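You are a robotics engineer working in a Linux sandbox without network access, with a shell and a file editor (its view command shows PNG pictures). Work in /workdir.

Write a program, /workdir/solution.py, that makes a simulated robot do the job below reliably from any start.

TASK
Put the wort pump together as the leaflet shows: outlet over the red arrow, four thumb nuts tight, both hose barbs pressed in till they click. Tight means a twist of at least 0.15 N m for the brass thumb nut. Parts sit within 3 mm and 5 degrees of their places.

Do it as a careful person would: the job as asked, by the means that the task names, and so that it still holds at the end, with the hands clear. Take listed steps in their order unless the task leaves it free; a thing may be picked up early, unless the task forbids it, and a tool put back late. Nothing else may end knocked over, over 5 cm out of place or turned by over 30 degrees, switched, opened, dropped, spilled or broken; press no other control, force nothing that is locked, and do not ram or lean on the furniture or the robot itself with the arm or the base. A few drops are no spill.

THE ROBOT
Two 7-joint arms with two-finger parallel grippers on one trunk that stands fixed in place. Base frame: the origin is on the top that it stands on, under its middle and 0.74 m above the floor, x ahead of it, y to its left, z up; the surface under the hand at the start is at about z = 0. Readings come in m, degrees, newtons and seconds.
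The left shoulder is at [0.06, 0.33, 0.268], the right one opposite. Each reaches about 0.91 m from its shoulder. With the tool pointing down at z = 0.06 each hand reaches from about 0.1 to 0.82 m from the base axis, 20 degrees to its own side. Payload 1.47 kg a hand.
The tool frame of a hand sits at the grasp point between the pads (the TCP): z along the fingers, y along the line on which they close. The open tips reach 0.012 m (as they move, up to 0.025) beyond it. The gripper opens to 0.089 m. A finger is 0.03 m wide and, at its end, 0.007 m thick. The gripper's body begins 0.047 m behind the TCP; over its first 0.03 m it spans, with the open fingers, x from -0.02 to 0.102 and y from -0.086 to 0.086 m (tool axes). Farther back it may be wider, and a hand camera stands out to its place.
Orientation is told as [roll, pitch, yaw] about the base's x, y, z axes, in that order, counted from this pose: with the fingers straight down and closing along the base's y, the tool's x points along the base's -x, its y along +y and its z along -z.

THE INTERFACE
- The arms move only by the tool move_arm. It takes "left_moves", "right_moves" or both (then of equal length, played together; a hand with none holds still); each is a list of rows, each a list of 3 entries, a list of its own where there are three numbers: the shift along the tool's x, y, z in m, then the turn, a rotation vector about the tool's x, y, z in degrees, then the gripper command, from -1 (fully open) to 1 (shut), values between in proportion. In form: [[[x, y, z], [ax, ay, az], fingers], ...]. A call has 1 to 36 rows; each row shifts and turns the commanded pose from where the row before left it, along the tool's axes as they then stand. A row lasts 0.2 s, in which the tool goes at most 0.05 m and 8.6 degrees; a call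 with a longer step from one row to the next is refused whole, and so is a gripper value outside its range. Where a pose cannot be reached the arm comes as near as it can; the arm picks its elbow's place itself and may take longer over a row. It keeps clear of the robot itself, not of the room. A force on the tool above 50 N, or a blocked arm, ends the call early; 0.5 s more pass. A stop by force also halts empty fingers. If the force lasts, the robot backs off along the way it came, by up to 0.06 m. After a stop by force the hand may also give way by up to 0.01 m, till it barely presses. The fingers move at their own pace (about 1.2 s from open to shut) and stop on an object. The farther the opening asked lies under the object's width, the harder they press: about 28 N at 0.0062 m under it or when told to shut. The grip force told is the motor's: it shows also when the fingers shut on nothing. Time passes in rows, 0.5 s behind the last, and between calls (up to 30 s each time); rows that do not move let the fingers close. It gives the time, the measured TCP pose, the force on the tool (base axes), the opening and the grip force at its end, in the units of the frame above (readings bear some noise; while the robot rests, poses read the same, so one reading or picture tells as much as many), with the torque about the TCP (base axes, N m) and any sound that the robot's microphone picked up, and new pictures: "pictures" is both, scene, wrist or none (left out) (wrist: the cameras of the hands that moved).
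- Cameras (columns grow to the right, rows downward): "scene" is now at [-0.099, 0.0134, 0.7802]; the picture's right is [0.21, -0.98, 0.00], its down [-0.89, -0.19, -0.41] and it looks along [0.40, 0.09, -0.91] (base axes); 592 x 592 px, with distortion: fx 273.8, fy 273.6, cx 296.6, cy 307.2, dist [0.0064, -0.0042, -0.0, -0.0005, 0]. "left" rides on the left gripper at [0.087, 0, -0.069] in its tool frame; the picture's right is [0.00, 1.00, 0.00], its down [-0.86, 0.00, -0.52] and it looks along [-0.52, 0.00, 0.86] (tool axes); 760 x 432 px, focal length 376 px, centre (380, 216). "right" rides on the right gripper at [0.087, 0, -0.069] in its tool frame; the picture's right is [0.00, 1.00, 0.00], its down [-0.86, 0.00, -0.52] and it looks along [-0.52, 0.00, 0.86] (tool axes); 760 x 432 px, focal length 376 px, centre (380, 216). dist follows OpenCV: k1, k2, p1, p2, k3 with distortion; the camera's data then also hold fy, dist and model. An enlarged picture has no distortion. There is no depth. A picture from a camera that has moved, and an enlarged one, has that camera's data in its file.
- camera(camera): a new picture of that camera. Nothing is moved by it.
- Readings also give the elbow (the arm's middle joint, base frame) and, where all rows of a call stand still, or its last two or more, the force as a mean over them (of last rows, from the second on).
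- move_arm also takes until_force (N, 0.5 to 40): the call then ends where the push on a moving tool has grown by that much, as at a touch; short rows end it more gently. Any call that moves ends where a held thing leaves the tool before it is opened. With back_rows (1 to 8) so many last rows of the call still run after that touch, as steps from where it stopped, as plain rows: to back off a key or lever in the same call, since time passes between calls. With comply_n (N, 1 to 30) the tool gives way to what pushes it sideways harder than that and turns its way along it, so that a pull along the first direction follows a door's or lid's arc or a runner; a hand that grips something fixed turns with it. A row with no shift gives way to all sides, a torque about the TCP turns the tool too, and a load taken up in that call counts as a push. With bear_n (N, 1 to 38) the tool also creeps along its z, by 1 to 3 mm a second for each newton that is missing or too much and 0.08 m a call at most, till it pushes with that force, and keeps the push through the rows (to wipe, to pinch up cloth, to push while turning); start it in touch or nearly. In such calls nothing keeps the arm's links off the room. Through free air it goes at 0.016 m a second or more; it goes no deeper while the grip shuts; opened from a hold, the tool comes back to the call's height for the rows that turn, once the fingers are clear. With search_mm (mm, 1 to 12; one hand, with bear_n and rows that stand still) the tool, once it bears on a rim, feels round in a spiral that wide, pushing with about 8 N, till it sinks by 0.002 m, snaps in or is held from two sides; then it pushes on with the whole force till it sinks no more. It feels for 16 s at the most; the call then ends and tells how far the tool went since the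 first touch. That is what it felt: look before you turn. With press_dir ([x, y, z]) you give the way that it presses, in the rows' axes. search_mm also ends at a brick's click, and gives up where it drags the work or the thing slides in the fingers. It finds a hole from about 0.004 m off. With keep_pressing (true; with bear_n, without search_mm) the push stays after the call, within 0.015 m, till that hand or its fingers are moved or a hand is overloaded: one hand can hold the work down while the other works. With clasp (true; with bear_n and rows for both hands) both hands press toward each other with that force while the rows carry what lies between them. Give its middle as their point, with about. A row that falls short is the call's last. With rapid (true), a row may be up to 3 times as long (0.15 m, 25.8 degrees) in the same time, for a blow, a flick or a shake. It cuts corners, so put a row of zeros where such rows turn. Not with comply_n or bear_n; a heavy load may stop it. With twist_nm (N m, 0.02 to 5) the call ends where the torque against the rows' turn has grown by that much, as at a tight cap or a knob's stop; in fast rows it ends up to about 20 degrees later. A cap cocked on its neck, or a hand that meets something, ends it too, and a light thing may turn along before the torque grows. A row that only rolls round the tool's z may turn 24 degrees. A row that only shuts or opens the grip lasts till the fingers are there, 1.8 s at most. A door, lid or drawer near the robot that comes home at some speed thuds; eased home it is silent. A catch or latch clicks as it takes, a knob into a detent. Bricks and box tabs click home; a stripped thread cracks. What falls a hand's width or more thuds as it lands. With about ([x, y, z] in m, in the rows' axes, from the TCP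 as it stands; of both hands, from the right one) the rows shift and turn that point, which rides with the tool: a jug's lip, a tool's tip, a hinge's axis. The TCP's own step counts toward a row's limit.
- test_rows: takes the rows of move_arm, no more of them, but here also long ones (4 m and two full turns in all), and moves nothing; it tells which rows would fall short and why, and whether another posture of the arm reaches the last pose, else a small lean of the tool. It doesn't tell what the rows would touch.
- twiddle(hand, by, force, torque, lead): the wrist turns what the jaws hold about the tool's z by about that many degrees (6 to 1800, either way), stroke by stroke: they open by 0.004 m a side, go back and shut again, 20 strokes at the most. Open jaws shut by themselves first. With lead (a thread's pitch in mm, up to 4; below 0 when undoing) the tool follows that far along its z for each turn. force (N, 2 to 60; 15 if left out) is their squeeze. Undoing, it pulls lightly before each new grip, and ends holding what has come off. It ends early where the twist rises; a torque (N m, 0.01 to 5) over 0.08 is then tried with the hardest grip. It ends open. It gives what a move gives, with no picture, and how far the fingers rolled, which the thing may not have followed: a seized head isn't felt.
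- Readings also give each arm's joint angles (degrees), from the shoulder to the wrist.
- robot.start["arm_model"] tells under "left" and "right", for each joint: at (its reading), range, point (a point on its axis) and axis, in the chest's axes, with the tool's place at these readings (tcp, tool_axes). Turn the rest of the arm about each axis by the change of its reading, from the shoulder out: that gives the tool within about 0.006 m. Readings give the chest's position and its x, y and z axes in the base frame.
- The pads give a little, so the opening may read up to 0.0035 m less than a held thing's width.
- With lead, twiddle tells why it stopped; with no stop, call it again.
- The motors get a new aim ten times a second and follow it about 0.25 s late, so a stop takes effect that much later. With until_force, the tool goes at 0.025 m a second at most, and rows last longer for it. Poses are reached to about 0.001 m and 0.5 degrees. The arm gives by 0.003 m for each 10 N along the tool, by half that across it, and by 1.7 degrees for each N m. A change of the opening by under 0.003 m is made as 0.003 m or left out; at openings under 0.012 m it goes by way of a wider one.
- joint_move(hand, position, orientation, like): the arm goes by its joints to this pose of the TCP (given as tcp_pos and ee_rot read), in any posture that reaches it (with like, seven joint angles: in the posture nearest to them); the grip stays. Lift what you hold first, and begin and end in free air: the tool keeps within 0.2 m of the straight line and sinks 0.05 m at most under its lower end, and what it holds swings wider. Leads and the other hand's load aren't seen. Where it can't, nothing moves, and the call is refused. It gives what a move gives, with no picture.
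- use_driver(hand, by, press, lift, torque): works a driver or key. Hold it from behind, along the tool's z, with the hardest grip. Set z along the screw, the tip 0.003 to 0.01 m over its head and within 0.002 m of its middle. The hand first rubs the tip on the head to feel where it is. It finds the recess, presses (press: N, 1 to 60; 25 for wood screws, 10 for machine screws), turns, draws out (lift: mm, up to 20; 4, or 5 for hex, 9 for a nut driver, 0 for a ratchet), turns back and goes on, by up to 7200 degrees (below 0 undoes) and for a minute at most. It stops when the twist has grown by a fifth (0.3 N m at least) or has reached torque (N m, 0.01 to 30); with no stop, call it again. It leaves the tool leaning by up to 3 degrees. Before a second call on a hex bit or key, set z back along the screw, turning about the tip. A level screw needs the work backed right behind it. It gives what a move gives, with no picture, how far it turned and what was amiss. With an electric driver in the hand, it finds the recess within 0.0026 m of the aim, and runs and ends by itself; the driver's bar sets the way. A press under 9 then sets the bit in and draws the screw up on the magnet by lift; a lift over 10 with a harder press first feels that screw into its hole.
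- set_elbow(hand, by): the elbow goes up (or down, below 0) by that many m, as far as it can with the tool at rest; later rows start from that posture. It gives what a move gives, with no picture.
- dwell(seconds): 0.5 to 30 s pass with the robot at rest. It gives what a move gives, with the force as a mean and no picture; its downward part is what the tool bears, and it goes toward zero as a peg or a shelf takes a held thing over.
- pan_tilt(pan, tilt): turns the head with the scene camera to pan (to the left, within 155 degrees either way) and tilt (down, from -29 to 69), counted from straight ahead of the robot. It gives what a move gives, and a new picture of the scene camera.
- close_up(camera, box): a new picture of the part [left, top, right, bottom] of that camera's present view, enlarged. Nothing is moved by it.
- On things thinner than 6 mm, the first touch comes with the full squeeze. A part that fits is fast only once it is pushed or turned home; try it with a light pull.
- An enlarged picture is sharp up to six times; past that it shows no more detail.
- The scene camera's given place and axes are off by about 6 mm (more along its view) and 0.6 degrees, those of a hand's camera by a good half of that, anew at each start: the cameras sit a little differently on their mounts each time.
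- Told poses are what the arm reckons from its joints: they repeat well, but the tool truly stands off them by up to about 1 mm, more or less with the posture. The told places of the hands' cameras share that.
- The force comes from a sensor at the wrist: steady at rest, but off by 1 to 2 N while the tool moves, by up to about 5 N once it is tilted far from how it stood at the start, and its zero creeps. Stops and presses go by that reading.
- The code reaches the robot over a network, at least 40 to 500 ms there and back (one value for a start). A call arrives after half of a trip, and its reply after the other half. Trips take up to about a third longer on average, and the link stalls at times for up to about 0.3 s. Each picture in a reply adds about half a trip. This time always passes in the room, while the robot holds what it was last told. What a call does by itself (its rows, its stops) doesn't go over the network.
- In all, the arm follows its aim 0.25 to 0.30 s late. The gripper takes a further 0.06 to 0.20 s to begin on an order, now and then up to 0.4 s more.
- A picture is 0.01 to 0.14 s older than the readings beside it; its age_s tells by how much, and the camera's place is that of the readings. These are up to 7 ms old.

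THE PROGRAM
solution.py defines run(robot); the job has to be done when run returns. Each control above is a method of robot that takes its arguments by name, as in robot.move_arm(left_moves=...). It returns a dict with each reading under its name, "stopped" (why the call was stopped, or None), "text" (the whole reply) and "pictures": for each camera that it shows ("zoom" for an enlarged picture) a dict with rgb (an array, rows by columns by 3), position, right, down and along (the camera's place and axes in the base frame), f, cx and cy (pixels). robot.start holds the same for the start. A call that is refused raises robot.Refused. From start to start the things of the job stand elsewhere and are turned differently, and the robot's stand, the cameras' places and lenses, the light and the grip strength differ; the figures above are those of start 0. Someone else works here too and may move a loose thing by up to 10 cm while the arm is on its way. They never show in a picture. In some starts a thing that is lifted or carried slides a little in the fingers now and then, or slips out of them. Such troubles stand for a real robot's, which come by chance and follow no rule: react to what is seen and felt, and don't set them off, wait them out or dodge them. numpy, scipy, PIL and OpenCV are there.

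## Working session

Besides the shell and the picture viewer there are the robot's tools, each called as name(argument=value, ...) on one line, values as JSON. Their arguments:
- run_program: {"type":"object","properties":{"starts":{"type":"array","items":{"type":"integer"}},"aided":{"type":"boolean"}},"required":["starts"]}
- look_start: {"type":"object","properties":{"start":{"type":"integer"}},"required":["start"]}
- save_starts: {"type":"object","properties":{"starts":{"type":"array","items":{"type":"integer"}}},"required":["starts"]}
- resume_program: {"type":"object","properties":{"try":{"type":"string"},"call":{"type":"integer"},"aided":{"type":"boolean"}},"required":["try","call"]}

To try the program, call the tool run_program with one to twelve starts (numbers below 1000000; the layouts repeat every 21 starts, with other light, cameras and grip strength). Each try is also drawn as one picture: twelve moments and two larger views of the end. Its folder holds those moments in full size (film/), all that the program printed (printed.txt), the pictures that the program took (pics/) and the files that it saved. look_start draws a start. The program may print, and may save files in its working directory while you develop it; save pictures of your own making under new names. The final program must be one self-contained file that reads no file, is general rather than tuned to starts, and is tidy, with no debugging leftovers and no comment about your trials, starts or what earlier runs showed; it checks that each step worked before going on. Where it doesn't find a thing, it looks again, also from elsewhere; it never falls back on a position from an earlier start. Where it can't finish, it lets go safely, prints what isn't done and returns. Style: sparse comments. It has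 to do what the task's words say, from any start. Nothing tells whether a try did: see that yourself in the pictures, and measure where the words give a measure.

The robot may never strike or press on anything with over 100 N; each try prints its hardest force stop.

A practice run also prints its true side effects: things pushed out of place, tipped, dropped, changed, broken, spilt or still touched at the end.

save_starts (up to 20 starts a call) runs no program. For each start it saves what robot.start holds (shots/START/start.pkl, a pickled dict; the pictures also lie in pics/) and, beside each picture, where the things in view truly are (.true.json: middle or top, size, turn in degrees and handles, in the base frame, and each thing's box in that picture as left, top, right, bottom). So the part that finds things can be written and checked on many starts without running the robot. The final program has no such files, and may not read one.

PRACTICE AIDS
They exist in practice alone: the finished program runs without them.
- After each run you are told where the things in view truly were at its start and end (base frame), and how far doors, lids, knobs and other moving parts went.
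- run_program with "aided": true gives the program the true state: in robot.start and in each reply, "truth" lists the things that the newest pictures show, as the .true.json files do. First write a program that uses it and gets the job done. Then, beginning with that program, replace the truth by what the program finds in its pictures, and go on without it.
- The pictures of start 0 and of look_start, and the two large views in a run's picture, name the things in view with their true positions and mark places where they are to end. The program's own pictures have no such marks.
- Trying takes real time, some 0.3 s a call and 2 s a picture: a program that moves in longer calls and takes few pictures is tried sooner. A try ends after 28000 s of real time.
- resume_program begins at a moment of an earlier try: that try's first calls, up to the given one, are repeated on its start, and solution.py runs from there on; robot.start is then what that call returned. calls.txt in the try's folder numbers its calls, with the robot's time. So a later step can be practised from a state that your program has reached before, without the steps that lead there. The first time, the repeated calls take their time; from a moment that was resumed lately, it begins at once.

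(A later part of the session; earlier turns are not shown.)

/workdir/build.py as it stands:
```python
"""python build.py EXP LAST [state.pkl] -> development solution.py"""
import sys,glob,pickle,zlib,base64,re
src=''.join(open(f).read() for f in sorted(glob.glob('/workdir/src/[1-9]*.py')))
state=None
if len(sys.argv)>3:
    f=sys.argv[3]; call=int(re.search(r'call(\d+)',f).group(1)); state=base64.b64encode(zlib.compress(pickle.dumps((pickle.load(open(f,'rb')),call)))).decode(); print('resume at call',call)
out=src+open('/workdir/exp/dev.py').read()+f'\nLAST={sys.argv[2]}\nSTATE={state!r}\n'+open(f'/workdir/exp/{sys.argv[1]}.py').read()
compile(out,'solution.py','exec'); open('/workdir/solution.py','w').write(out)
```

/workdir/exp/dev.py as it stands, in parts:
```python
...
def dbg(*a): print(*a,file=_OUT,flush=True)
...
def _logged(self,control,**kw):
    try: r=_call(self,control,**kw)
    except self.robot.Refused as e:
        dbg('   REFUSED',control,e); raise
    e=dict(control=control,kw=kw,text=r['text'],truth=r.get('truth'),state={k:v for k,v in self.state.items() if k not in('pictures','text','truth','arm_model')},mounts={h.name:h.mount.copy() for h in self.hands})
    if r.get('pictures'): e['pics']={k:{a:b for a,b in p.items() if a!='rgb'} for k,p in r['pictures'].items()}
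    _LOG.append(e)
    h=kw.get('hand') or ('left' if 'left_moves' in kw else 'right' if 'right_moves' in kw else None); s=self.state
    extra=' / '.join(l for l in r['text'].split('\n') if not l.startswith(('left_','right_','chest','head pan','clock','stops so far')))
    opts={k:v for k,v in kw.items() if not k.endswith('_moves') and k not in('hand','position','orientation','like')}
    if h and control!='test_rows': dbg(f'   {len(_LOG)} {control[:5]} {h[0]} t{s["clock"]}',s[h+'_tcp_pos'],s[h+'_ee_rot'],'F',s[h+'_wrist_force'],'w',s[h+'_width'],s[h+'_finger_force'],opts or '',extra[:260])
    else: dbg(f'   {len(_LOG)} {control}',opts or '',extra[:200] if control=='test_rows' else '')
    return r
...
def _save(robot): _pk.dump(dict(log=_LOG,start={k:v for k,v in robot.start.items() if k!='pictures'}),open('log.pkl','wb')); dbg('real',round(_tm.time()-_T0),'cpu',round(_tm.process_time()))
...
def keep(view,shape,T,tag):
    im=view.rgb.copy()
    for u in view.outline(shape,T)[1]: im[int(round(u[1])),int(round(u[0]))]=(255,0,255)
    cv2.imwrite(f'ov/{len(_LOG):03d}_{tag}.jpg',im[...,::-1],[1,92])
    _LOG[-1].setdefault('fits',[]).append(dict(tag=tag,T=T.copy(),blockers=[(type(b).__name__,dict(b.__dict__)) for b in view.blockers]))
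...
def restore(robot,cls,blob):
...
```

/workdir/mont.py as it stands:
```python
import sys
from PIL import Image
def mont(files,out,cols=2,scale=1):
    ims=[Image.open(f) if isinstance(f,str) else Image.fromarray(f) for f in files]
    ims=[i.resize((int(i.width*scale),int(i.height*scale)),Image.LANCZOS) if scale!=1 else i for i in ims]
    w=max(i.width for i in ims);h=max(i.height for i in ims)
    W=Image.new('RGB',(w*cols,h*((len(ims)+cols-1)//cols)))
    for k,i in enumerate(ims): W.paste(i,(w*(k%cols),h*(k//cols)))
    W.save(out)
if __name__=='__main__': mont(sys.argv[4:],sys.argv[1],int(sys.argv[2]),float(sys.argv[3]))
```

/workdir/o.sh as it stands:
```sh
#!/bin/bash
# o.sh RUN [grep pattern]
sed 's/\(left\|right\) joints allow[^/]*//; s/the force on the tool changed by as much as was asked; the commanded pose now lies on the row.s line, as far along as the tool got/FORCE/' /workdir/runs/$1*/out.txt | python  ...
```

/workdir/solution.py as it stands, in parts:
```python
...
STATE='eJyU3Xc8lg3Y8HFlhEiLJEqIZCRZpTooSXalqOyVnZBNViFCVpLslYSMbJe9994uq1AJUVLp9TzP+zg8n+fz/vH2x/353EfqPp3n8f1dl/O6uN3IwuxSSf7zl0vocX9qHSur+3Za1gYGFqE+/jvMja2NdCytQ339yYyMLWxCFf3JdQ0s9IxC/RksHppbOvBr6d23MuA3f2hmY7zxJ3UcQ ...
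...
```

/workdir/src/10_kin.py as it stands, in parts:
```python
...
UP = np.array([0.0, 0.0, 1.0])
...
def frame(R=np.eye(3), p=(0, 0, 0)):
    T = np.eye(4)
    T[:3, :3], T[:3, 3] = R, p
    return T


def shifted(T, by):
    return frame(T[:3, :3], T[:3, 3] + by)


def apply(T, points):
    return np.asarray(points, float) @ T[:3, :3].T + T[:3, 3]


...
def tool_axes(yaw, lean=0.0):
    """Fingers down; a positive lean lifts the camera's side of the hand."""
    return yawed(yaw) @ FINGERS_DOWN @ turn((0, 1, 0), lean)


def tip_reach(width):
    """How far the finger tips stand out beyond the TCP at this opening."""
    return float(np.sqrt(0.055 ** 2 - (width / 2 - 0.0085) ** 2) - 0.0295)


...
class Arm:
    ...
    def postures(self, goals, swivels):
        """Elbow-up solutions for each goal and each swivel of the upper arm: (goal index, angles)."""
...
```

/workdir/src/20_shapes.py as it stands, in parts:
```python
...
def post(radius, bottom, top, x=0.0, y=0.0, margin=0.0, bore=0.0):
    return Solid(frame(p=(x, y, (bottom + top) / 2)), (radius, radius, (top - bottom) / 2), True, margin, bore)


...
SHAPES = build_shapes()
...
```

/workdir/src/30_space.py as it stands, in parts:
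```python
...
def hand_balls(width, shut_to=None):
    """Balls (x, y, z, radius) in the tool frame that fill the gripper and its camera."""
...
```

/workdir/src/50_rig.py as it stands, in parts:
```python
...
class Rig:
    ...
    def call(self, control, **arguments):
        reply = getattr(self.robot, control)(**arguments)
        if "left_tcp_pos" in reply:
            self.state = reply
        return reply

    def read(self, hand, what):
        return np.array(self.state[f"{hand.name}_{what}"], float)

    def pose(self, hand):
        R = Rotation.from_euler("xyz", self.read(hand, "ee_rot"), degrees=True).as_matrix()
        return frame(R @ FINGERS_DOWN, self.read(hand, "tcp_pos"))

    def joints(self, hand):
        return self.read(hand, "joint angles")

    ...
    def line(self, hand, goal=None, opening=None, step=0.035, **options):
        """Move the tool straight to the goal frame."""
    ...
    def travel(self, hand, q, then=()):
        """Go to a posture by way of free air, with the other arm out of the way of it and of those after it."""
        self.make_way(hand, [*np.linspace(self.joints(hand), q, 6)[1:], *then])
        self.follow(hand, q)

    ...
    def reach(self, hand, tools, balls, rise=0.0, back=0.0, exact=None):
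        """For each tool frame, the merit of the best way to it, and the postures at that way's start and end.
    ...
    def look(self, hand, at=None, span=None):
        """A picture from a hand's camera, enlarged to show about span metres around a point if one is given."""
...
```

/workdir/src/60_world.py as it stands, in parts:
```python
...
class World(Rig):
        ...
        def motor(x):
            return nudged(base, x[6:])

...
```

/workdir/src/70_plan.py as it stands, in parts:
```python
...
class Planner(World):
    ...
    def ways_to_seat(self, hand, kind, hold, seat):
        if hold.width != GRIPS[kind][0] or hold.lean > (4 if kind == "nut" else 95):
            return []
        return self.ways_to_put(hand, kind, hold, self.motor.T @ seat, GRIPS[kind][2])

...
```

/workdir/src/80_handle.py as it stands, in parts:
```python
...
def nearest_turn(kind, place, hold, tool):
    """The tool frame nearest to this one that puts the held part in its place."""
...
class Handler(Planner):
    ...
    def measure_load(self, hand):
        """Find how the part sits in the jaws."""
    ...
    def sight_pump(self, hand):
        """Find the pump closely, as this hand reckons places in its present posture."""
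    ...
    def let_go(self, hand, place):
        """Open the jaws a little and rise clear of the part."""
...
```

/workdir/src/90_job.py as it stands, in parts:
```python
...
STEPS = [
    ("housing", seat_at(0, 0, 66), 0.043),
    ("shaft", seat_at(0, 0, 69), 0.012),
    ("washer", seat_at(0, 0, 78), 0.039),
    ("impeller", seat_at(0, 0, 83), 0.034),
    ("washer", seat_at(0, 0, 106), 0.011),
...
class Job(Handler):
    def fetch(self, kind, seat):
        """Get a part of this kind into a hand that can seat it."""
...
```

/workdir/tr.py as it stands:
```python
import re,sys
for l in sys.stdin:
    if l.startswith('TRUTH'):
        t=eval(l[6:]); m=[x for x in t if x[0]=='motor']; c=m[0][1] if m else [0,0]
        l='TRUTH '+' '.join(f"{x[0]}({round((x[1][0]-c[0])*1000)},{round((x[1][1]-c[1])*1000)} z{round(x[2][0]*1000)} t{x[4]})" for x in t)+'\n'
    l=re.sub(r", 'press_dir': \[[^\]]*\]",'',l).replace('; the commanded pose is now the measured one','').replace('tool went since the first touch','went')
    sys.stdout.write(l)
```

```bash
cd /workdir; ./o.sh 017 . 520 | grep -vE '^(right_|chest|head|left_(tcp|ee|wrist|wid|fin|elb|joi))' | tail -60
```

```text
plan nut left lean 0 merit 1.54 False
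   1 joint l t446.9 [0.4838, 0.1694, 0.0981] [0.2, -0.1, 74.9] F [-0.1, -0.3, 0.0] w 0.0293 0.0  
   2 camera {'camera': 'left'} 
   3 move_ l t449.8 [0.4841, 0.1697, 0.0983] [0.1, -0.1, 75.1] F [-0.1, -0.5, 0.6] w 0.0319 0.0  
   4 close_up {'camera': 'left', 'box': [287, 121, 496, 240]} 
measure nut 0.72 0.57 [0.4746 0.1635 0.    ] 0.0
   5 move_ l t451.2 [0.4736, 0.1637, 0.0779] [0.2, -0.1, 75.1] F [0.2, -0.3, 0.3] w 0.0319 0.1  
   6 move_ l t453.2 [0.4749, 0.1633, 0.0486] [0.1, -0.1, 75.1] F [0.5, -0.4, 0.7] w 0.0319 0.2 {'until_force': 7} 
   7 move_ l t454.9 [0.4748, 0.1632, 0.0307] [0.1, -0.1, 75.1] F [0.2, -0.6, 0.5] w 0.0319 0.0 {'until_force': 7} 
   8 move_ l t456.5 [0.4748, 0.1632, 0.0305] [0.1, -0.1, 75.1] F [0.0, -0.6, 0.6] w 0.0229 28.2  
   9 move_ l t457.9 [0.4743, 0.1636, 0.0489] [0.1, -0.1, 75.1] F [-0.2, -0.5, 0.0] w 0.0229 27.9  
   10 move_ l t459.2 [0.4742, 0.1636, 0.0989] [0.0, -0.1, 75.1] F [0.1, -0.5, 0.0] w 0.0229 28.4  
   11 joint l t460.9 [0.3533, 0.1815, 0.2259] [0.1, 0.3, 101.4] F [0.1, -0.6, -0.3] w 0.0229 27.9  
   12 close_up {'camera': 'left', 'box': [235, 211, 514, 370]} 
in hand nut False 0.59 0.82 shift [-0.12 -0.01  0.  ] turn [0. 0. 0.]
in hand nut False 0.59 0.82 shift [ 0.54 -0.05 -1.43] turn [ 0.07 -2.29  0.02]
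   13 close_up {'camera': 'left', 'box': [189, 118, 602, 352]} 
pump [ 3.3221e+02  2.2565e+02 -1.2000e-01] [-1.0000e-01  2.0000e-01 -1.0842e+02]
   14 move_ l t463.0 [0.3534, 0.1831, 0.164] [-0.1, 2.2, 101.4] F [0.2, -0.6, 0.2] w 0.0229 27.6  
   15 move_ l t464.9 [0.3539, 0.1833, 0.1567] [0.0, 2.2, 101.4] F [1.0, -1.0, 0.8] w 0.0229 28.2 {'until_force': 4} / stopped in row 6 (left hand): FORCE
RESULT touch [ 0.4 -0.2  8. ] [ 1.  -1.   0.8] [0.05 0.01 0.01] [ 26.8 -23.3  -1.3 152.6   1.6  49.4 -54. ]
   16 close_up {'camera': 'left', 'box': [225, 195, 527, 367]} 
[{'name': 'brass thumb nut', 'centre': [0.354, 0.182, 0.134], 'size': [0.023, 0.023, 0.016], 'yaw': 68.0, 'tilt': 0, 'foot_top_z': [0.126, 0.142]}]
   17 move_ l t466.1 [0.3539, 0.1833, 0.1567] [-0.1, 2.3, 101.4] F [0.5, -2.9, 2.3] w 0.0229 28.4 {'bear_n': 4} 
RESULT bear [ 0.4 -0.2  8. ] [ 0.5 -2.9  2.3] [0.02 0.05 0.02] [ 26.8 -23.4  -1.3 152.6   1.7  49.3 -54.1]
   18 close_up {'camera': 'left', 'box': [225, 195, 527, 367]} 
[{'name': 'brass thumb nut', 'centre': [0.354, 0.182, 0.134], 'size': [0.023, 0.023, 0.016], 'yaw': 68.0, 'tilt': 0, 'foot_top_z': [0.126, 0.142]}]
   19 twidd l t495.3 [0.354, 0.1831, 0.1553] [0.2, 2.3, 100.9] F [0.2, -0.4, 0.0] w 0.0348 0.1 {'by': 360, 'lead': 1.0, 'torque': 0.25} fingers rolled: 360.0 / strokes: 4
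RESULT tw 360 [ 0.5 -0.4  6.6] [ 0.2 -0.4  0. ] [0.05 0.01 0.01] [ 45.2 -24.3 -19.6 152.3  -7.9  49.8 -47. ]
   20 close_up {'camera': 'left', 'box': [223, 198, 528, 371]} 
[{'name': 'brass thumb nut', 'centre': [0.354, 0.182, 0.133], 'size': [0.023, 0.023, 0.016], 'yaw': 66.0, 'tilt': 0, 'foot_top_z': [0.125, 0.141]}]
e: [0.33, -0.42, -0.13]
fingers rolled: 360.0
strokes: 4
   21 twidd l t546.3 [0.3543, 0.1822, 0.1526] [0.5, 2.2, 100.2] F [0.3, -0.4, 0.0] w 0.0345 0.1 {'by': 720, 'lead': 1.0, 'torque': 0.25} fingers rolled: 720.0 / strokes: 6
RESULT tw 720 [ 0.8 -1.3  3.9] [ 0.3 -0.4  0. ] [0.06 0.03 0.01] [ 46.5 -23.8 -20.9 152.3  -8.2  49.5 -47.4]
   22 close_up {'camera': 'left', 'box': [221, 204, 530, 379]} 
[{'name': 'brass thumb nut', 'centre': [0.354, 0.182, 0.131], 'size': [0.023, 0.023, 0.016], 'yaw': 56.0, 'tilt': 0, 'foot_top_z': [0.123, 0.139]}]
: [0.33, -0.41, 0.15]
fingers rolled: 720.0
strokes: 6
   23 twidd l t609.6 [0.355, 0.1826, 0.1476] [-0.7, -1.3, -50.5] F [0.3, -0.2, 0.4] w 0.0345 0.1 {'by': 1800, 'lead': 1.0, 'torque': 0.25} fingers rolled: 1050.0 / strokes: 7
RESULT tw 1800 [ 1.5 -0.9 -1.1] [ 0.3 -0.2  0.4] [0.03 0.04 0.  ] [  84.2  -38.5  -56.6  150.5  -36.5   57.8 -175.3]
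   24 close_up {'camera': 'left', 'box': [210, 206, 533, 389]} 
[{'name': 'brass thumb nut', 'centre': [0.354, 0.182, 0.128], 'size': [0.023, 0.023, 0.016], 'yaw': 84.0, 'tilt': 0, 'foot_top_z': [0.12, 0.136]}]
force: [-0.26, 0.11, 0.17]
fingers rolled: 1050.0
strokes: 7
   25 twidd l t633.0 [0.3544, 0.1822, 0.147] [0.9, 1.2, 130.7] F [0.1, -0.4, 0.2] w 0.0345 0.0 {'by': 1800, 'lead': 1.0, 'torque': 0.25} fingers rolled: 40.0 / strokes: 2 / stopped: the twist at the wrist rose to the torque asked for
RESULT tw 1800 [ 0.9 -1.3 -1.7] [ 0.1 -0.4  0.2] [ 0.06  0.01 -0.01] [ 44.  -22.6 -18.1 152.6  -7.5  48.4 -17.3]
   26 close_up {'camera': 'left', 'box': [215, 211, 536, 394]} 
[{'name': 'brass thumb nut', 'centre': [0.354, 0.182, 0.128], 'size': [0.023, 0.023, 0.016], 'yaw': 27.0, 'tilt': 0, 'foot_top_z': [0.12, 0.136]}]
]
fingers rolled: 40.0
strokes: 2
stopped: the twist at the wrist rose to the torque asked for
real 868 cpu 3
```

```bash
cd /workdir
sed -i 's/t{s\["clock"\]}/t{s["clock"]} r{_tm.time()-_T0:.0f}/' exp/dev.py
cat > exp/e6.py <<'E'
def run(robot):
    g,first=restore(robot,Job,STATE)
    try:
        kind,seat,entry=STEPS[11]
        hand=g.fetch(kind,seat); way=min(g.ways_to_seat(hand,kind,hand.hold,seat),key=lambda w:abs(w.postures[1,6]-120)+abs(w.postures[1,2]))
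        g.travel(hand,way.postures[0],way.postures[1:]); g.sight_pump(hand)
        tool=nearest_turn(kind,g.motor.T@seat,hand.hold,g.pose(hand))
        def res(*a):
            dbg('RESULT',*a,((g.pose(hand)-tool)[:3,3]*1000).round(1),g.read(hand,'wrist_force'),g.read(hand,'wrist_torque'),g.joints(hand))
        def tr():
            keep(g.look(hand,apply(g.motor.T@seat,(0,0,.01)),.06),SHAPES['nut'],g.motor.T@seat,'n')
            dbg([(x['centre'],x['yaw']) for x in g.state['truth'] if 'nut' in x['name'] and x['centre'][2]>.1 or 'motor' in x['name']])
        g.line(hand,shifted(tool,.012*UP)); g.line(hand,tool,step=.002,until_force=4); res('touch')
        Z=[0,0,0]; OPEN=1-.031/.0446
        def mv(rows,**k): return g.call('move_arm',left_moves=rows,**k)
        g.line(hand,shifted(hand.aim,-.001*UP))
        for i in range(8):
            mv([[Z,[0,0,24],1]]*10,twist_nm=.1); res('turn',i)
            if i%3==0: tr()
            mv([[Z,Z,OPEN]]+[[Z,[0,0,-24],OPEN]]*10+[[[0,0,.00067],Z,OPEN],[Z,Z,1]],**(dict(rapid=True) if i%2 else {})); res('back')
        tr()
        for i in range(2):
            r=mv([[Z,[0,0,7],1]]*34,twist_nm=.05); res('slow',i)
            if r['stopped']: break
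            mv([[Z,Z,OPEN]]+[[Z,[0,0,-24],OPEN]]*10+[[[0,0,.00067],Z,OPEN],[Z,Z,1]]); res('back')
        for i in range(14):
            mv([[Z,[0,0,3],1]]); res('step',i)
            if g.read(hand,'wrist_torque')[2]>.3: break
        tr()
    except Exception: dbg(_tb.format_exc()); print('ERR')
    _save(robot)
E
python build.py e6 6 runs/016_start2/state_11_call295.pkl
```

```text
resume at call 295
```

resume_program(try="016_start2", call=295, aided=true)

```text
start 2: the program ran to its end; ended at 565 s after 54 calls; force stops 0; side effects: wp nut1 is still touched; picture: runs/018_start2/film.png
truly, at the start (base frame, m): pump motor middle [0.332, 0.225, 0.065], turned -108.0 degrees; pump housing middle [0.356, 0.408, 0.025], turned -104.0 degrees; ceramic shaft middle [0.436, -0.088, 0.028], turned -103.0 degrees; thrust washer middle [0.382, -0.075, 0.039], turned -103.0 degrees; impeller middle [0.17, 0.086, 0.012], turned -36.0 degrees; thrust washer middle [0.329, -0.063, 0.039], turned -103.0 degrees; housing seal middle [0.377, 0.039, 0.039], turned -103.0 degrees; pump cover middle [0.349, 0.664, 0.014], turned 151.0 degrees; stud sleeve middle [0.218, 0.173, 0.009], turned 11.0 degrees; stud sleeve middle [0.382, 0.542, 0.009], turned -33.0 degrees; brass thumb nut middle [0.61, -0.112, 0.008], turned 102.0 degrees; brass thumb nut middle [0.474, 0.163, 0.008], turned 42.0 degrees; brass thumb nut middle [0.312, -0.163, 0.008], turned -137.0 degrees; brass thumb nut middle [0.407, -0.156, 0.008], turned -57.0 degrees; blue hose barb middle [0.486, 0.275, 0.011], turned 162.0 degrees; red hose barb middle [0.448, -0.22, 0.011], turned -122.0 degrees
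truly, at the end (base frame, m): pump motor middle [0.332, 0.225, 0.065], turned -108.0 degrees; pump housing middle [0.328, 0.211, 0.091], turned -108.0 degrees; pump cover middle [0.332, 0.224, 0.126], turned 72.0 degrees; stud sleeve middle [0.354, 0.183, 0.103], turned 1.0 degrees; stud sleeve middle [0.375, 0.247, 0.103], turned -57.0 degrees; brass thumb nut middle [0.61, -0.112, 0.008], turned 102.0 degrees; brass thumb nut middle [0.354, 0.182, 0.128], turned -52.0 degrees; brass thumb nut middle [0.312, -0.163, 0.008], turned -137.0 degrees; brass thumb nut middle [0.407, -0.156, 0.008], turned -57.0 degrees; blue hose barb middle [0.486, 0.275, 0.011], turned 162.0 degrees; red hose barb middle [0.448, -0.22, 0.011], turned -122.0 degrees; pump parts board middle [0.398, -0.007, 0.021], turned -103.0 degrees; leaflet middle [0.651, 0.154, 0.133], turned -84.0 degrees
```

```bash
cd /workdir; ./o.sh 018 . 230 | tail -n +12 | tr -s ' '
```

```text
 10 move_ l t458.6 r24 [0.4751, 0.163, 0.0993] [-0.1, 0.1, 75.0] F [0.5, -0.3, 0.1] w 0.0229 27.8 
 11 joint l t463.4 r34 [0.3535, 0.1815, 0.2252] [-0.2, -0.3, -93.2] F [0.1, -0.7, -0.1] w 0.0229 28.2 
 12 close_up {'camera': 'left', 'box': [74, 0, 587, 291]} 
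pump [ 3.3320e+02 2.2571e+02 -2.8000e-01] [ 0.11 0.15 -108.26]
 13 move_ l t465.2 r39 [0.3546, 0.1827, 0.1617] [0.1, 0.1, -93.3] F [0.0, -0.5, -0.3] w 0.0229 28.1 
 14 move_ l t466.7 r45 [0.3541, 0.1824, 0.157] [0.0, 0.1, -93.3] F [-0.1, 0.2, -0.3] w 0.0229 27.9 {'until_force': 4} / stopped in row 4 (left hand): FORCE
RESULT touch [-0.3 -0.2 7. ] [-0.1 0.2 -0.3] [-0.03 0. -0.02] [ 24.6 -22.1 2.1 151.1 0.9 51.1 112.7]
 15 move_ l t467.7 r50 [0.3544, 0.1825, 0.1588] [0.1, 0.1, -93.3] F [0.0, -0.5, 0.1] w 0.0229 28.4 
 16 move_ l t470.4 r64 [0.3545, 0.1823, 0.1581] [0.0, -0.3, 26.8] F [-0.3, -0.7, 0.1] w 0.0229 28.2 {'twist_nm': 0.1} 
RESULT turn 0 [ 0.1 -0.3 8.1] [-0.3 -0.7 0.1] [ 0.05 0.02 -0.01] [ 65.8 -28.1 -38.1 150.4 -21.3 54.2 -109.3]
 17 close_up {'camera': 'left', 'box': [226, 194, 525, 364]} 
[([0.332, 0.225, 0.065], -108.0), ([0.354, 0.182, 0.136], -8.0)]
 18 move_ l t475.1 r76 [0.3539, 0.1826, 0.1575] [-0.1, 0.2, -93.1] F [-1.5, -0.6, 0.6] w 0.0229 27.6 
RESULT back [-0.5 -0. 7.5] [-1.5 -0.6 0.6] [0.1 0.03 0.03] [ 22.8 -22.1 3.8 151. 1.7 51.3 112.1]
 19 move_ l t477.9 r92 [0.3536, 0.1819, 0.1568] [0.0, -0.2, 26.4] F [-1.1, -2.3, 0.3] w 0.0229 27.4 {'twist_nm': 0.1} 
RESULT turn 1 [-0.8 -0.7 6.8] [-1.1 -2.3 0.3] [-0.11 -0.04 0.01] [ 65.8 -28. -38.1 150.5 -21.2 54. -109.7]
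 20 move_ l t482.0 r102 [0.3541, 0.1826, 0.1567] [0.1, 0.2, -93.2] F [-2.3, -0.4, 0.3] w 0.0229 28.4 {'rapid': True} 
RESULT back [-0.3 -0. 6.7] [-2.3 -0.4 0.3] [0.07 0.04 0.02] [ 23.4 -22.1 3.3 151.2 1.3 51. 112.4]
 21 move_ l t484.8 r119 [0.3534, 0.1822, 0.156] [-0.2, 0.0, 26.5] F [-2.2, -2.6, 0.4] w 0.0229 28.0 {'twist_nm': 0.1} 
RESULT turn 2 [-1. -0.4 6. ] [-2.2 -2.6 0.4] [-0.02 0.04 0.03] [ 65.7 -28. -38.2 150.7 -21. 53.7 -109.8]
 22 move_ l t489.4 r133 [0.3542, 0.1831, 0.1564] [0.0, 0.1, -93.2] F [-2.2, -0.6, 0.7] w 0.0229 27.9 
RESULT back [-0.2 0.5 6.4] [-2.2 -0.6 0.7] [0.09 0.02 0.02] [ 23. -22.1 3.5 151.2 1.6 51. 112.1]
 23 move_ l t492.2 r151 [0.3532, 0.182, 0.1557] [-0.2, -0.1, 26.7] F [-1.6, -3.2, 0.6] w 0.0229 27.6 {'twist_nm': 0.1} 
RESULT turn 3 [-1.2 -0.6 5.7] [-1.6 -3.2 0.6] [0.01 0.01 0.01] [ 65.5 -27.9 -38. 150.8 -20.9 53.6 -109.7]
 24 close_up {'camera': 'left', 'box': [224, 200, 526, 372]} 
[([0.332, 0.225, 0.065], -108.0), ([0.354, 0.182, 0.132], -9.0)]
 25 move_ l t496.5 r166 [0.3542, 0.1823, 0.1553] [0.1, 0.3, -93.2] F [-1.2, -1.1, 0.4] w 0.0229 28.6 {'rapid': True} 
RESULT back [-0.2 -0.3 5.3] [-1.2 -1.1 0.4] [0.1 0.02 0.03] [ 23.5 -22. 3.3 151.3 1.1 50.6 112.6]
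 26 move_ l t499.3 r186 [0.3538, 0.1822, 0.1546] [0.0, 0.0, 26.7] F [-2.3, -2.6, 0.4] w 0.0229 28.0 {'twist_nm': 0.1} 
RESULT turn 4 [-0.6 -0.4 4.6] [-2.3 -2.6 0.4] [0.02 0. 0.03] [ 65.4 -27.5 -38. 150.7 -20.7 53.4 -109.9]
 27 move_ l t503.6 r197 [0.3541, 0.1825, 0.1548] [-0.1, 0.2, -93.3] F [-2.1, 0.0, 0.7] w 0.0229 28.2 
RESULT back [-0.3 -0.1 4.8] [-2.1 0. 0.7] [0.1 0.02 0.03] [ 22.8 -21.8 3.9 151.2 1.7 50.8 112. ]
 28 move_ l t506.3 r214 [0.3536, 0.1821, 0.1541] [-0.1, -0.1, 26.5] F [-0.8, -2.0, 0.6] w 0.0229 27.7 {'twist_nm': 0.1} 
RESULT turn 5 [-0.8 -0.5 4.1] [-0.8 -2. 0.6] [-0.12 -0.02 -0.02] [ 65. -27.4 -37.6 150.9 -20.7 53.2 -110.1]
 29 move_ l t510.7 r226 [0.3541, 0.1827, 0.1543] [-0.2, 0.1, -93.1] F [-1.5, -0.1, 0.5] w 0.0229 27.7 {'rapid': True} 
RESULT back [-0.3 0.1 4.3] [-1.5 -0.1 0.5] [0.05 0.04 0.03] [ 22.8 -21.7 3.7 151.2 1.7 50.7 112.1]
 30 move_ l t513.4 r242 [0.3536, 0.182, 0.1535] [-0.1, -0.2, 26.2] F [0.2, -4.6, 0.2] w 0.0229 28.1 {'twist_nm': 0.1} 
RESULT turn 6 [-0.8 -0.6 3.5] [ 0.2 -4.6 0.2] [-0.12 -0.05 0.02] [ 64.9 -27.4 -37.5 151. -20.8 53. -110.3]
 31 close_up {'camera': 'left', 'box': [221, 202, 529, 377]} 
[([0.332, 0.225, 0.065], -108.0), ([0.354, 0.182, 0.13], -12.0)]
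 32 move_ l t518.4 r257 [0.3542, 0.1833, 0.1536] [0.0, -0.1, -93.4] F [-1.4, -0.5, 0.5] w 0.0229 28.3 
RESULT back [-0.2 0.7 3.6] [-1.4 -0.5 0.5] [0.07 0. 0.02] [ 22.7 -21.9 3.7 151.6 1.9 50.3 111.6]
 33 move_ l t521.2 r275 [0.3533, 0.1818, 0.1531] [-0.1, 0.1, 26.6] F [-1.2, -3.6, 0.6] w 0.0229 27.7 {'twist_nm': 0.1} 
RESULT turn 7 [-1.1 -0.8 3.1] [-1.2 -3.6 0.6] [ 0.05 -0.04 0.02] [ 64.6 -27.2 -37.3 151. -20.1 52.9 -110.5]
 34 move_ l t525.5 r288 [0.3544, 0.1827, 0.1521] [0.0, 0.1, -93.3] F [-0.9, -0.6, 0.2] w 0.0229 27.7 {'rapid': True} 
RESULT back [-0. 0.1 2.1] [-0.9 -0.6 0.2] [0.08 0.06 0.03] [ 23. -21.6 3.6 151.6 1.6 50.1 112. ]
 35 close_up {'camera': 'left', 'box': [219, 202, 531, 379]} 
[([0.332, 0.225, 0.065], -108.0), ([0.354, 0.182, 0.129], 107.0)]
 36 move_ l t533.5 r342 [0.3537, 0.182, 0.1516] [0.1, 0.1, 28.4] F [-2.1, -2.5, 0.1] w 0.0223 27.8 {'twist_nm': 0.05} 
RESULT slow 0 [-0.7 -0.6 1.6] [-2.1 -2.5 0.1] [0.04 0.06 0.02] [ 64. -26.5 -36.8 150.9 -19.6 52.6 -109.2]
 37 move_ l t538.0 r354 [0.3539, 0.1828, 0.1521] [-0.1, 0.1, -91.1] F [-2.0, -0.3, 0.6] w 0.0223 28.1 
RESULT back [-0.5 0.2 2.1] [-2. -0.3 0.6] [0.09 0.06 0.02] [ 22.4 -21.6 4.2 151.5 2. 50.2 114. ]
 38 move_ l t546.4 r406 [0.3537, 0.182, 0.1514] [-0.2, -0.1, 30.6] F [-1.8, -2.2, 0.5] w 0.0223 27.6 {'twist_nm': 0.05} 
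RESULT slow 1 [-0.7 -0.6 1.4] [-1.8 -2.2 0.5] [-0.08 0.02 0.03] [ 62.3 -26.3 -35.2 151.3 -18.9 52. -107.5]
 39 move_ l t550.8 r420 [0.3542, 0.1828, 0.1518] [-0.2, 0.1, -89.0] F [-1.7, -0.6, 0.9] w 0.0223 28.0 
RESULT back [-0.2 0.2 1.8] [-1.7 -0.6 0.9] [0.05 0.06 0.03] [ 20.8 -21.5 5.7 151.5 2.7 50.2 115.4]
 40 move_ l t551.8 r426 [0.3541, 0.1827, 0.1518] [0.0, 0.3, -92.1] F [0.3, -0.8, 0.4] w 0.0223 27.6 
RESULT step 0 [-0.3 0.1 1.8] [ 0.3 -0.8 0.4] [0.07 0.21 0.03] [ 21.3 -21.6 5.5 151.6 2.3 50. 112.7]
 41 move_ l t552.7 r431 [0.3542, 0.1827, 0.1518] [0.1, 0.3, -94.9] F [0.1, -0.3, 0.2] w 0.0223 28.6 
RESULT step 1 [-0.2 0.1 1.8] [ 0.1 -0.3 0.2] [0.07 0.01 0.05] [ 21.7 -21.6 5.1 151.6 2. 50. 110.2]
 42 move_ l t553.7 r436 [0.3542, 0.1827, 0.1518] [0.1, 0.3, -98.0] F [0.0, -0.4, 0.5] w 0.0223 27.2 
RESULT step 2 [-0.2 0.1 1.8] [ 0. -0.4 0.5] [ 0.07 -0.02 0.05] [ 22.1 -21.6 4.7 151.6 1.8 50. 107.2]
 43 move_ l t554.7 r442 [0.3542, 0.1827, 0.1518] [0.1, 0.3, -101.0] F [0.2, -0.4, 0.0] w 0.0223 28.3 
RESULT step 3 [-0.2 0.1 1.8] [ 0.2 -0.4 0. ] [0.03 0.02 0.08] [ 22.5 -21.6 4.3 151.6 1.6 50. 104.4]
 44 move_ l t555.7 r448 [0.3542, 0.1827, 0.1518] [0.1, 0.4, -104.0] F [-0.1, -0.6, 0.3] w 0.0223 27.9 
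RESULT step 4 [-0.2 0.1 1.8] [-0.1 -0.6 0.3] [ 0.1 -0.03 0.09] [ 22.9 -21.6 3.8 151.6 1.4 49.9 101.6]
 45 move_ l t556.6 r454 [0.3542, 0.1827, 0.1518] [0.1, 0.4, -107.0] F [0.6, -0.1, 0.2] w 0.0223 27.8 
RESULT step 5 [-0.2 0.1 1.8] [ 0.6 -0.1 0.2] [0.04 0.01 0.07] [ 23.4 -21.6 3.4 151.6 1.2 49.9 98.8]
 46 move_ l t557.5 r460 [0.3543, 0.1827, 0.1518] [0.0, 0.4, -110.2] F [-0.2, -0.4, 0.9] w 0.0223 28.2 
RESULT step 6 [-0.1 0.1 1.8] [-0.2 -0.4 0.9] [0.07 0.04 0.1 ] [ 2.600e+01 -2.160e+01 8.000e-01 1.517e+02 -1.000e-01 4.990e+01
 9.660e+01]
 47 move_ l t558.5 r467 [0.3543, 0.1827, 0.1518] [0.0, 0.4, -112.7] F [0.1, -0.3, 0.6] w 0.0223 28.3 
RESULT step 7 [-0.1 0.1 1.8] [ 0.1 -0.3 0.6] [0.01 0.03 0.13] [ 26.3 -21.6 0.5 151.7 -0.2 49.9 94.2]
 48 move_ l t559.5 r474 [0.3543, 0.1826, 0.1518] [0.0, 0.4, -116.0] F [-0.1, -0.1, 0.8] w 0.0223 27.6 
RESULT step 8 [-0.1 -0. 1.8] [-0.1 -0.1 0.8] [0.08 0.03 0.15] [ 26.7 -21.6 0. 151.7 -0.4 49.9 91.1]
 49 move_ l t560.5 r481 [0.3543, 0.1826, 0.1518] [0.0, 0.4, -119.0] F [0.0, -0.3, 0.4] w 0.0223 28.3 
RESULT step 9 [-0.1 -0. 1.8] [ 0. -0.3 0.4] [0.04 0.01 0.17] [ 27.2 -21.6 -0.4 151.7 -0.7 49.9 88.2]
 50 move_ l t561.4 r487 [0.3544, 0.1826, 0.1518] [0.0, 0.4, -121.7] F [-0.2, -0.3, 0.6] w 0.0223 27.7 
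RESULT step 10 [-0. -0. 1.8] [-0.2 -0.3 0.6] [0.04 0. 0.18] [ 27.6 -21.5 -0.8 151.6 -0.8 49.9 85.7]
 51 move_ l t562.4 r494 [0.3544, 0.1827, 0.1518] [0.0, 0.3, -124.8] F [-0.3, -0.6, 0.3] w 0.0223 27.8 
RESULT step 11 [-0. 0.1 1.8] [-0.3 -0.6 0.3] [ 0.02 -0.05 0.27] [ 28. -21.5 -1.2 151.6 -1. 49.9 82.7]
 52 move_ l t563.3 r501 [0.3545, 0.1827, 0.1518] [0.0, 0.3, -127.7] F [0.1, -0.1, 0.7] w 0.0223 27.7 
RESULT step 12 [0.1 0.1 1.8] [ 0.1 -0.1 0.7] [0.01 0. 0.27] [ 28.4 -21.5 -1.6 151.6 -1.2 49.9 80. ]
 53 move_ l t564.3 r506 [0.3545, 0.1827, 0.1518] [0.0, 0.4, -130.5] F [1.1, -0.8, 0.3] w 0.0223 27.6 
RESULT step 13 [0.1 0.1 1.8] [ 1.1 -0.8 0.3] [0.12 0.05 0.24] [ 28.8 -21.6 -2. 151.7 -1.4 49.8 77.3]
 54 close_up {'camera': 'left', 'box': [219, 203, 531, 380]} 
[([0.332, 0.225, 0.065], -108.0), ([0.354, 0.182, 0.128], -51.0)]
real 509 cpu 3
```

```bash
cd /workdir
cat > exp/e6.py <<'E'
def run(robot):
    g,first=restore(robot,Job,STATE)
    try:
        kind,seat,entry=STEPS[15]
        hand=g.fetch(kind,seat); way=g.ways_to_seat(hand,kind,hand.hold,seat)[0]
        g.travel(hand,way.postures[0],way.postures[1:]); g.measure_load(hand); g.sight_pump(hand)
        place=g.motor.T@seat
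        tool=nearest_turn(kind,place,hand.hold,g.pose(hand))
        def res(*a):
            dbg('RESULT',*a,((g.pose(hand)-tool)[:3,3]*1000).round(1),g.read(hand,'wrist_force'),g.read(hand,'wrist_torque'),way.drop)
        def tr():
            keep(g.look(hand,apply(place,(0,0,.02)),.08),SHAPES[kind],place,'n')
            dbg([(x['centre'],x['tilt'],x['foot_top_z']) for x in g.state['truth'] if 'barb' in x['name'] and x['centre'][2]>.1 or 'motor' in x['name']])
        g.line(hand,shifted(tool,.016*UP)); g.line(hand,shifted(tool,way.drop*UP),step=.002,until_force=5); res('touch'); tr()
        g.line(hand,bear_n=5,search_mm=3,press_dir=(-tool[2,:3]).tolist()); res('search'); tr()
        part=g.let_go(hand,place); part.seat=seat; tr()
        tools=[frame(tool_axes(y),apply(place,(0,0,.045+tip_reach(0)))) for y in range(0,360,15)]
        g.parts.remove(part); merits,post=g.reach(hand,tools,hand_balls(0.0),0.04); g.parts.append(part); k=np.argmax(merits); tool=tools[k]
        g.line(hand,opening=0); g.travel(hand,post[k,0]); tr()
        g.line(hand,shifted(tool,.012*UP)); g.line(hand,shifted(tool,-.003*UP),step=.002,until_force=4); res('top')
        for f in (8,14,20,26,32):
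            r=g.call('move_arm',**{hand.name+'_moves':[[[0,0,0],[0,0,0],1]]*6},bear_n=f); res('press',f)
            if 'click' in r['text']: dbg(r['text'][-300:]); break
        hand.aim=g.pose(hand); g.line(hand,shifted(tool,.04*UP),opening=.04); tr()
    except Exception: dbg(_tb.format_exc()); print('ERR')
    _save(robot)
E
python build.py e6 6 runs/016_start2/state_11_call295.pkl
```

```text
resume at call 295
```

resume_program(try="016_start2", call=295, aided=true)

```text
start 2: the program ran to its end; ended at 468 s after 17 calls; force stops 0; side effects: wp inlet is still touched; picture: runs/019_start2/film.png
truly, at the start (base frame, m): pump motor middle [0.332, 0.225, 0.065], turned -108.0 degrees; pump housing middle [0.356, 0.408, 0.025], turned -104.0 degrees; ceramic shaft middle [0.436, -0.088, 0.028], turned -103.0 degrees; thrust washer middle [0.382, -0.075, 0.039], turned -103.0 degrees; impeller middle [0.17, 0.086, 0.012], turned -36.0 degrees; thrust washer middle [0.329, -0.063, 0.039], turned -103.0 degrees; housing seal middle [0.377, 0.039, 0.039], turned -103.0 degrees; pump cover middle [0.349, 0.664, 0.014], turned 151.0 degrees; stud sleeve middle [0.218, 0.173, 0.009], turned 11.0 degrees; stud sleeve middle [0.382, 0.542, 0.009], turned -33.0 degrees; brass thumb nut middle [0.61, -0.112, 0.008], turned 102.0 degrees; brass thumb nut middle [0.474, 0.163, 0.008], turned 42.0 degrees; brass thumb nut middle [0.312, -0.163, 0.008], turned -137.0 degrees; brass thumb nut middle [0.407, -0.156, 0.008], turned -57.0 degrees; blue hose barb middle [0.486, 0.275, 0.011], turned 162.0 degrees; red hose barb middle [0.448, -0.22, 0.011], turned -122.0 degrees
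truly, at the end (base frame, m): pump motor middle [0.332, 0.225, 0.065], turned -108.0 degrees; pump housing middle [0.328, 0.211, 0.091], turned -108.0 degrees; pump cover middle [0.332, 0.224, 0.126], turned 72.0 degrees; brass thumb nut middle [0.61, -0.112, 0.008], turned 102.0 degrees; brass thumb nut middle [0.474, 0.163, 0.008], turned 42.0 degrees; brass thumb nut middle [0.312, -0.163, 0.008], turned -137.0 degrees; brass thumb nut middle [0.407, -0.156, 0.008], turned -57.0 degrees; blue hose barb middle [0.332, 0.225, 0.225], turned 27.0 degrees; red hose barb middle [0.448, -0.22, 0.011], turned -122.0 degrees; pump parts board middle [0.398, -0.007, 0.021], turned -103.0 degrees; leaflet middle [0.651, 0.154, 0.133], turned -84.0 degrees
ERR
```

```bash
cd /workdir; ./o.sh 019 . 300 | tr -s ' '; python -c "
from mont import mont
import glob
f=sorted(glob.glob('runs/019_start2/ov/*.jpg'))
mont(f[:8],'/tmp/m.png',2,0.9)"
```

```text
plan blue barb left lean 60 merit 1.18 False
 1 joint l t446.9 r5 [0.436, 0.205, 0.1808] [2.2, 34.7, 129.1] F [0.2, -1.4, 0.1] w 0.0293 0.2 
 2 joint l t448.6 r7 [0.4677, 0.2927, 0.0933] [0.0, 29.9, 162.4] F [0.0, -0.4, 1.0] w 0.0293 0.0 
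 3 camera {'camera': 'left'} 
 4 move_ l t451.6 r12 [0.4674, 0.2928, 0.0931] [-0.2, 29.9, 162.3] F [0.0, -0.3, 1.0] w 0.0319 0.1 
 5 close_up {'camera': 'left', 'box': [268, 166, 528, 314]} 
measure blue barb 0.7 0.9 [0.5071 0.2684 0.011 ] 161.3
 6 move_ l t453.2 r15 [0.4657, 0.2825, 0.0754] [-0.2, 29.9, 161.3] F [-0.3, -0.2, 0.6] w 0.0319 0.2 
 7 move_ l t455.4 r17 [0.4802, 0.2777, 0.0493] [-0.2, 29.9, 161.3] F [-0.2, -0.3, 0.9] w 0.0319 0.0 {'until_force': 7} 
 8 move_ l t457.1 r19 [0.4799, 0.2778, 0.0316] [-0.2, 29.9, 161.3] F [-0.2, -0.3, 1.1] w 0.0319 0.1 {'until_force': 7} 
 9 move_ l t458.7 r22 [0.4797, 0.2778, 0.0315] [-0.2, 29.9, 161.3] F [-0.2, -0.3, 1.1] w 0.022 27.9 
 10 move_ l t460.1 r24 [0.4799, 0.2774, 0.0497] [-0.2, 29.9, 161.4] F [-0.1, -0.1, 0.9] w 0.022 28.4 
 11 move_ l t461.4 r27 [0.4557, 0.2858, 0.0934] [-0.2, 29.9, 161.3] F [-0.5, -0.4, 0.6] w 0.022 27.8 
 REFUSED joint_move it found no way there; nothing moved
 12 joint l t463.4 r31 [0.4903, 0.1866, 0.1179] [29.7, 22.8, 175.3] F [0.6, -0.5, 0.0] w 0.022 27.9 
 13 joint l t464.9 r34 [0.466, 0.1405, 0.1484] [42.8, -1.4, 176.3] F [1.3, -1.1, -0.5] w 0.022 28.3 
 14 joint l t467.1 r38 [0.3509, 0.234, 0.232] [0.2, -60.1, -153.4] F [1.4, -1.8, -1.1] w 0.022 28.0 
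 15 close_up {'camera': 'left', 'box': [194, 201, 555, 406]} 
in hand blue barb True 0.91 0.89 shift [1.19 0. 0. ] turn [0. 0. 0.]
in hand blue barb True 0.91 0.89 shift [ 1.49 -0.05 -0.32] turn [ 0.01 0.27 -0.26]
 16 close_up {'camera': 'left', 'box': [0, 0, 760, 432]} 
Traceback (most recent call last):
 File "solution.py", line 1759, in run
 g.travel(hand,way.postures[0],way.postures[1:]); g.measure_load(hand); g.sight_pump(hand)
 ~~~~~~~~~~~~^^^^^^
 File "solution.py", line 1575, in sight_pump
 T = self.match_pump(view, 0.012)
 File "solution.py", line 1252, in match_pump
 raise Setback("the pump is not where it was")
<run_path>.Setback: the pump is not where it was
real 44 cpu 3
```

View /tmp/m.png

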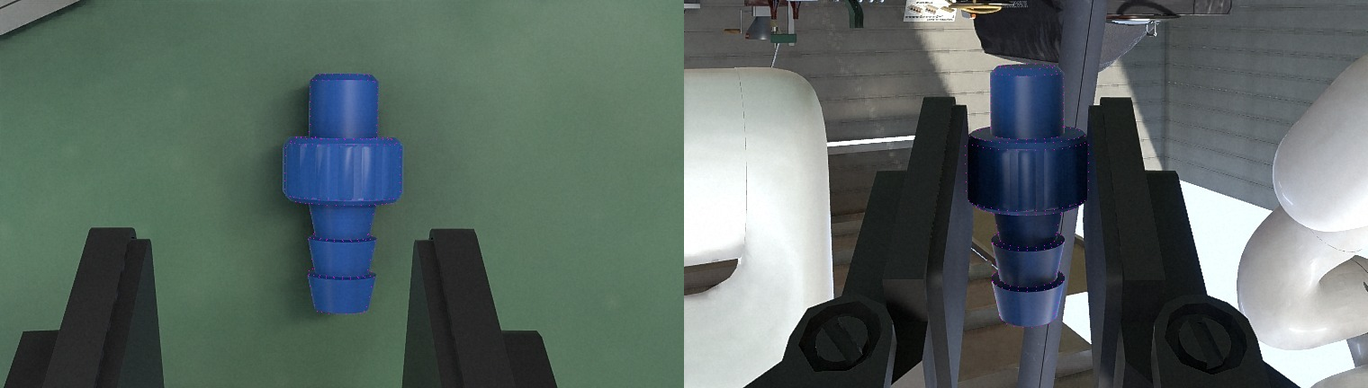

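```bash
cd /workdir; python - <<'E'
s=open('exp/e6.py').read()
s=s.replace("g.measure_load(hand); g.sight_pump(hand)","g.measure_load(hand); g.line(hand,shifted(way.tool,.025*UP)); g.sight_pump(hand)")
s=s.replace("""        part=g.let_go""","""        for f in (12,20,28):
            r=g.line(hand,bear_n=f,press_dir=(-tool[2,:3]).tolist(),search_mm=1); res('push',f); dbg({k:v for k,v in r.items() if 'sound' in k or 'hear' in k})
            if 'click' in r['text']: break
        tr()
        part=g.let_go""")
open('exp/e6.py','w').write(s)
E
python build.py e6 6 runs/016_start2/state_11_call295.pkl
```

```text
resume at call 295
```

resume_program(try="016_start2", call=295, aided=true)

```text
start 2: the program ran to its end; ended at 561 s after 44 calls; force stops 0; side effects: none; picture: runs/020_start2/film.png
truly, at the start (base frame, m): pump motor middle [0.332, 0.225, 0.065], turned -108.0 degrees; pump housing middle [0.356, 0.408, 0.025], turned -104.0 degrees; ceramic shaft middle [0.436, -0.088, 0.028], turned -103.0 degrees; thrust washer middle [0.382, -0.075, 0.039], turned -103.0 degrees; impeller middle [0.17, 0.086, 0.012], turned -36.0 degrees; thrust washer middle [0.329, -0.063, 0.039], turned -103.0 degrees; housing seal middle [0.377, 0.039, 0.039], turned -103.0 degrees; pump cover middle [0.349, 0.664, 0.014], turned 151.0 degrees; stud sleeve middle [0.218, 0.173, 0.009], turned 11.0 degrees; stud sleeve middle [0.382, 0.542, 0.009], turned -33.0 degrees; brass thumb nut middle [0.61, -0.112, 0.008], turned 102.0 degrees; brass thumb nut middle [0.474, 0.163, 0.008], turned 42.0 degrees; brass thumb nut middle [0.312, -0.163, 0.008], turned -137.0 degrees; brass thumb nut middle [0.407, -0.156, 0.008], turned -57.0 degrees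; blue hose barb middle [0.486, 0.275, 0.011], turned 162.0 degrees; red hose barb middle [0.448, -0.22, 0.011], turned -122.0 degrees
truly, at the end (base frame, m): pump motor middle [0.332, 0.225, 0.065], turned -108.0 degrees; pump housing middle [0.328, 0.211, 0.091], turned -108.0 degrees; pump cover middle [0.332, 0.224, 0.126], turned 72.0 degrees; stud sleeve middle [0.31, 0.268, 0.103], turned 170.0 degrees; brass thumb nut middle [0.61, -0.112, 0.008], turned 102.0 degrees; brass thumb nut middle [0.474, 0.163, 0.008], turned 42.0 degrees; brass thumb nut middle [0.312, -0.163, 0.008], turned -137.0 degrees; brass thumb nut middle [0.407, -0.156, 0.008], turned -57.0 degrees; blue hose barb middle [0.332, 0.224, 0.151], turned 31.0 degrees; red hose barb middle [0.448, -0.22, 0.011], turned -122.0 degrees; pump parts board middle [0.398, -0.007, 0.021], turned -103.0 degrees; leaflet middle [0.651, 0.154, 0.133], turned -84.0 degrees
```

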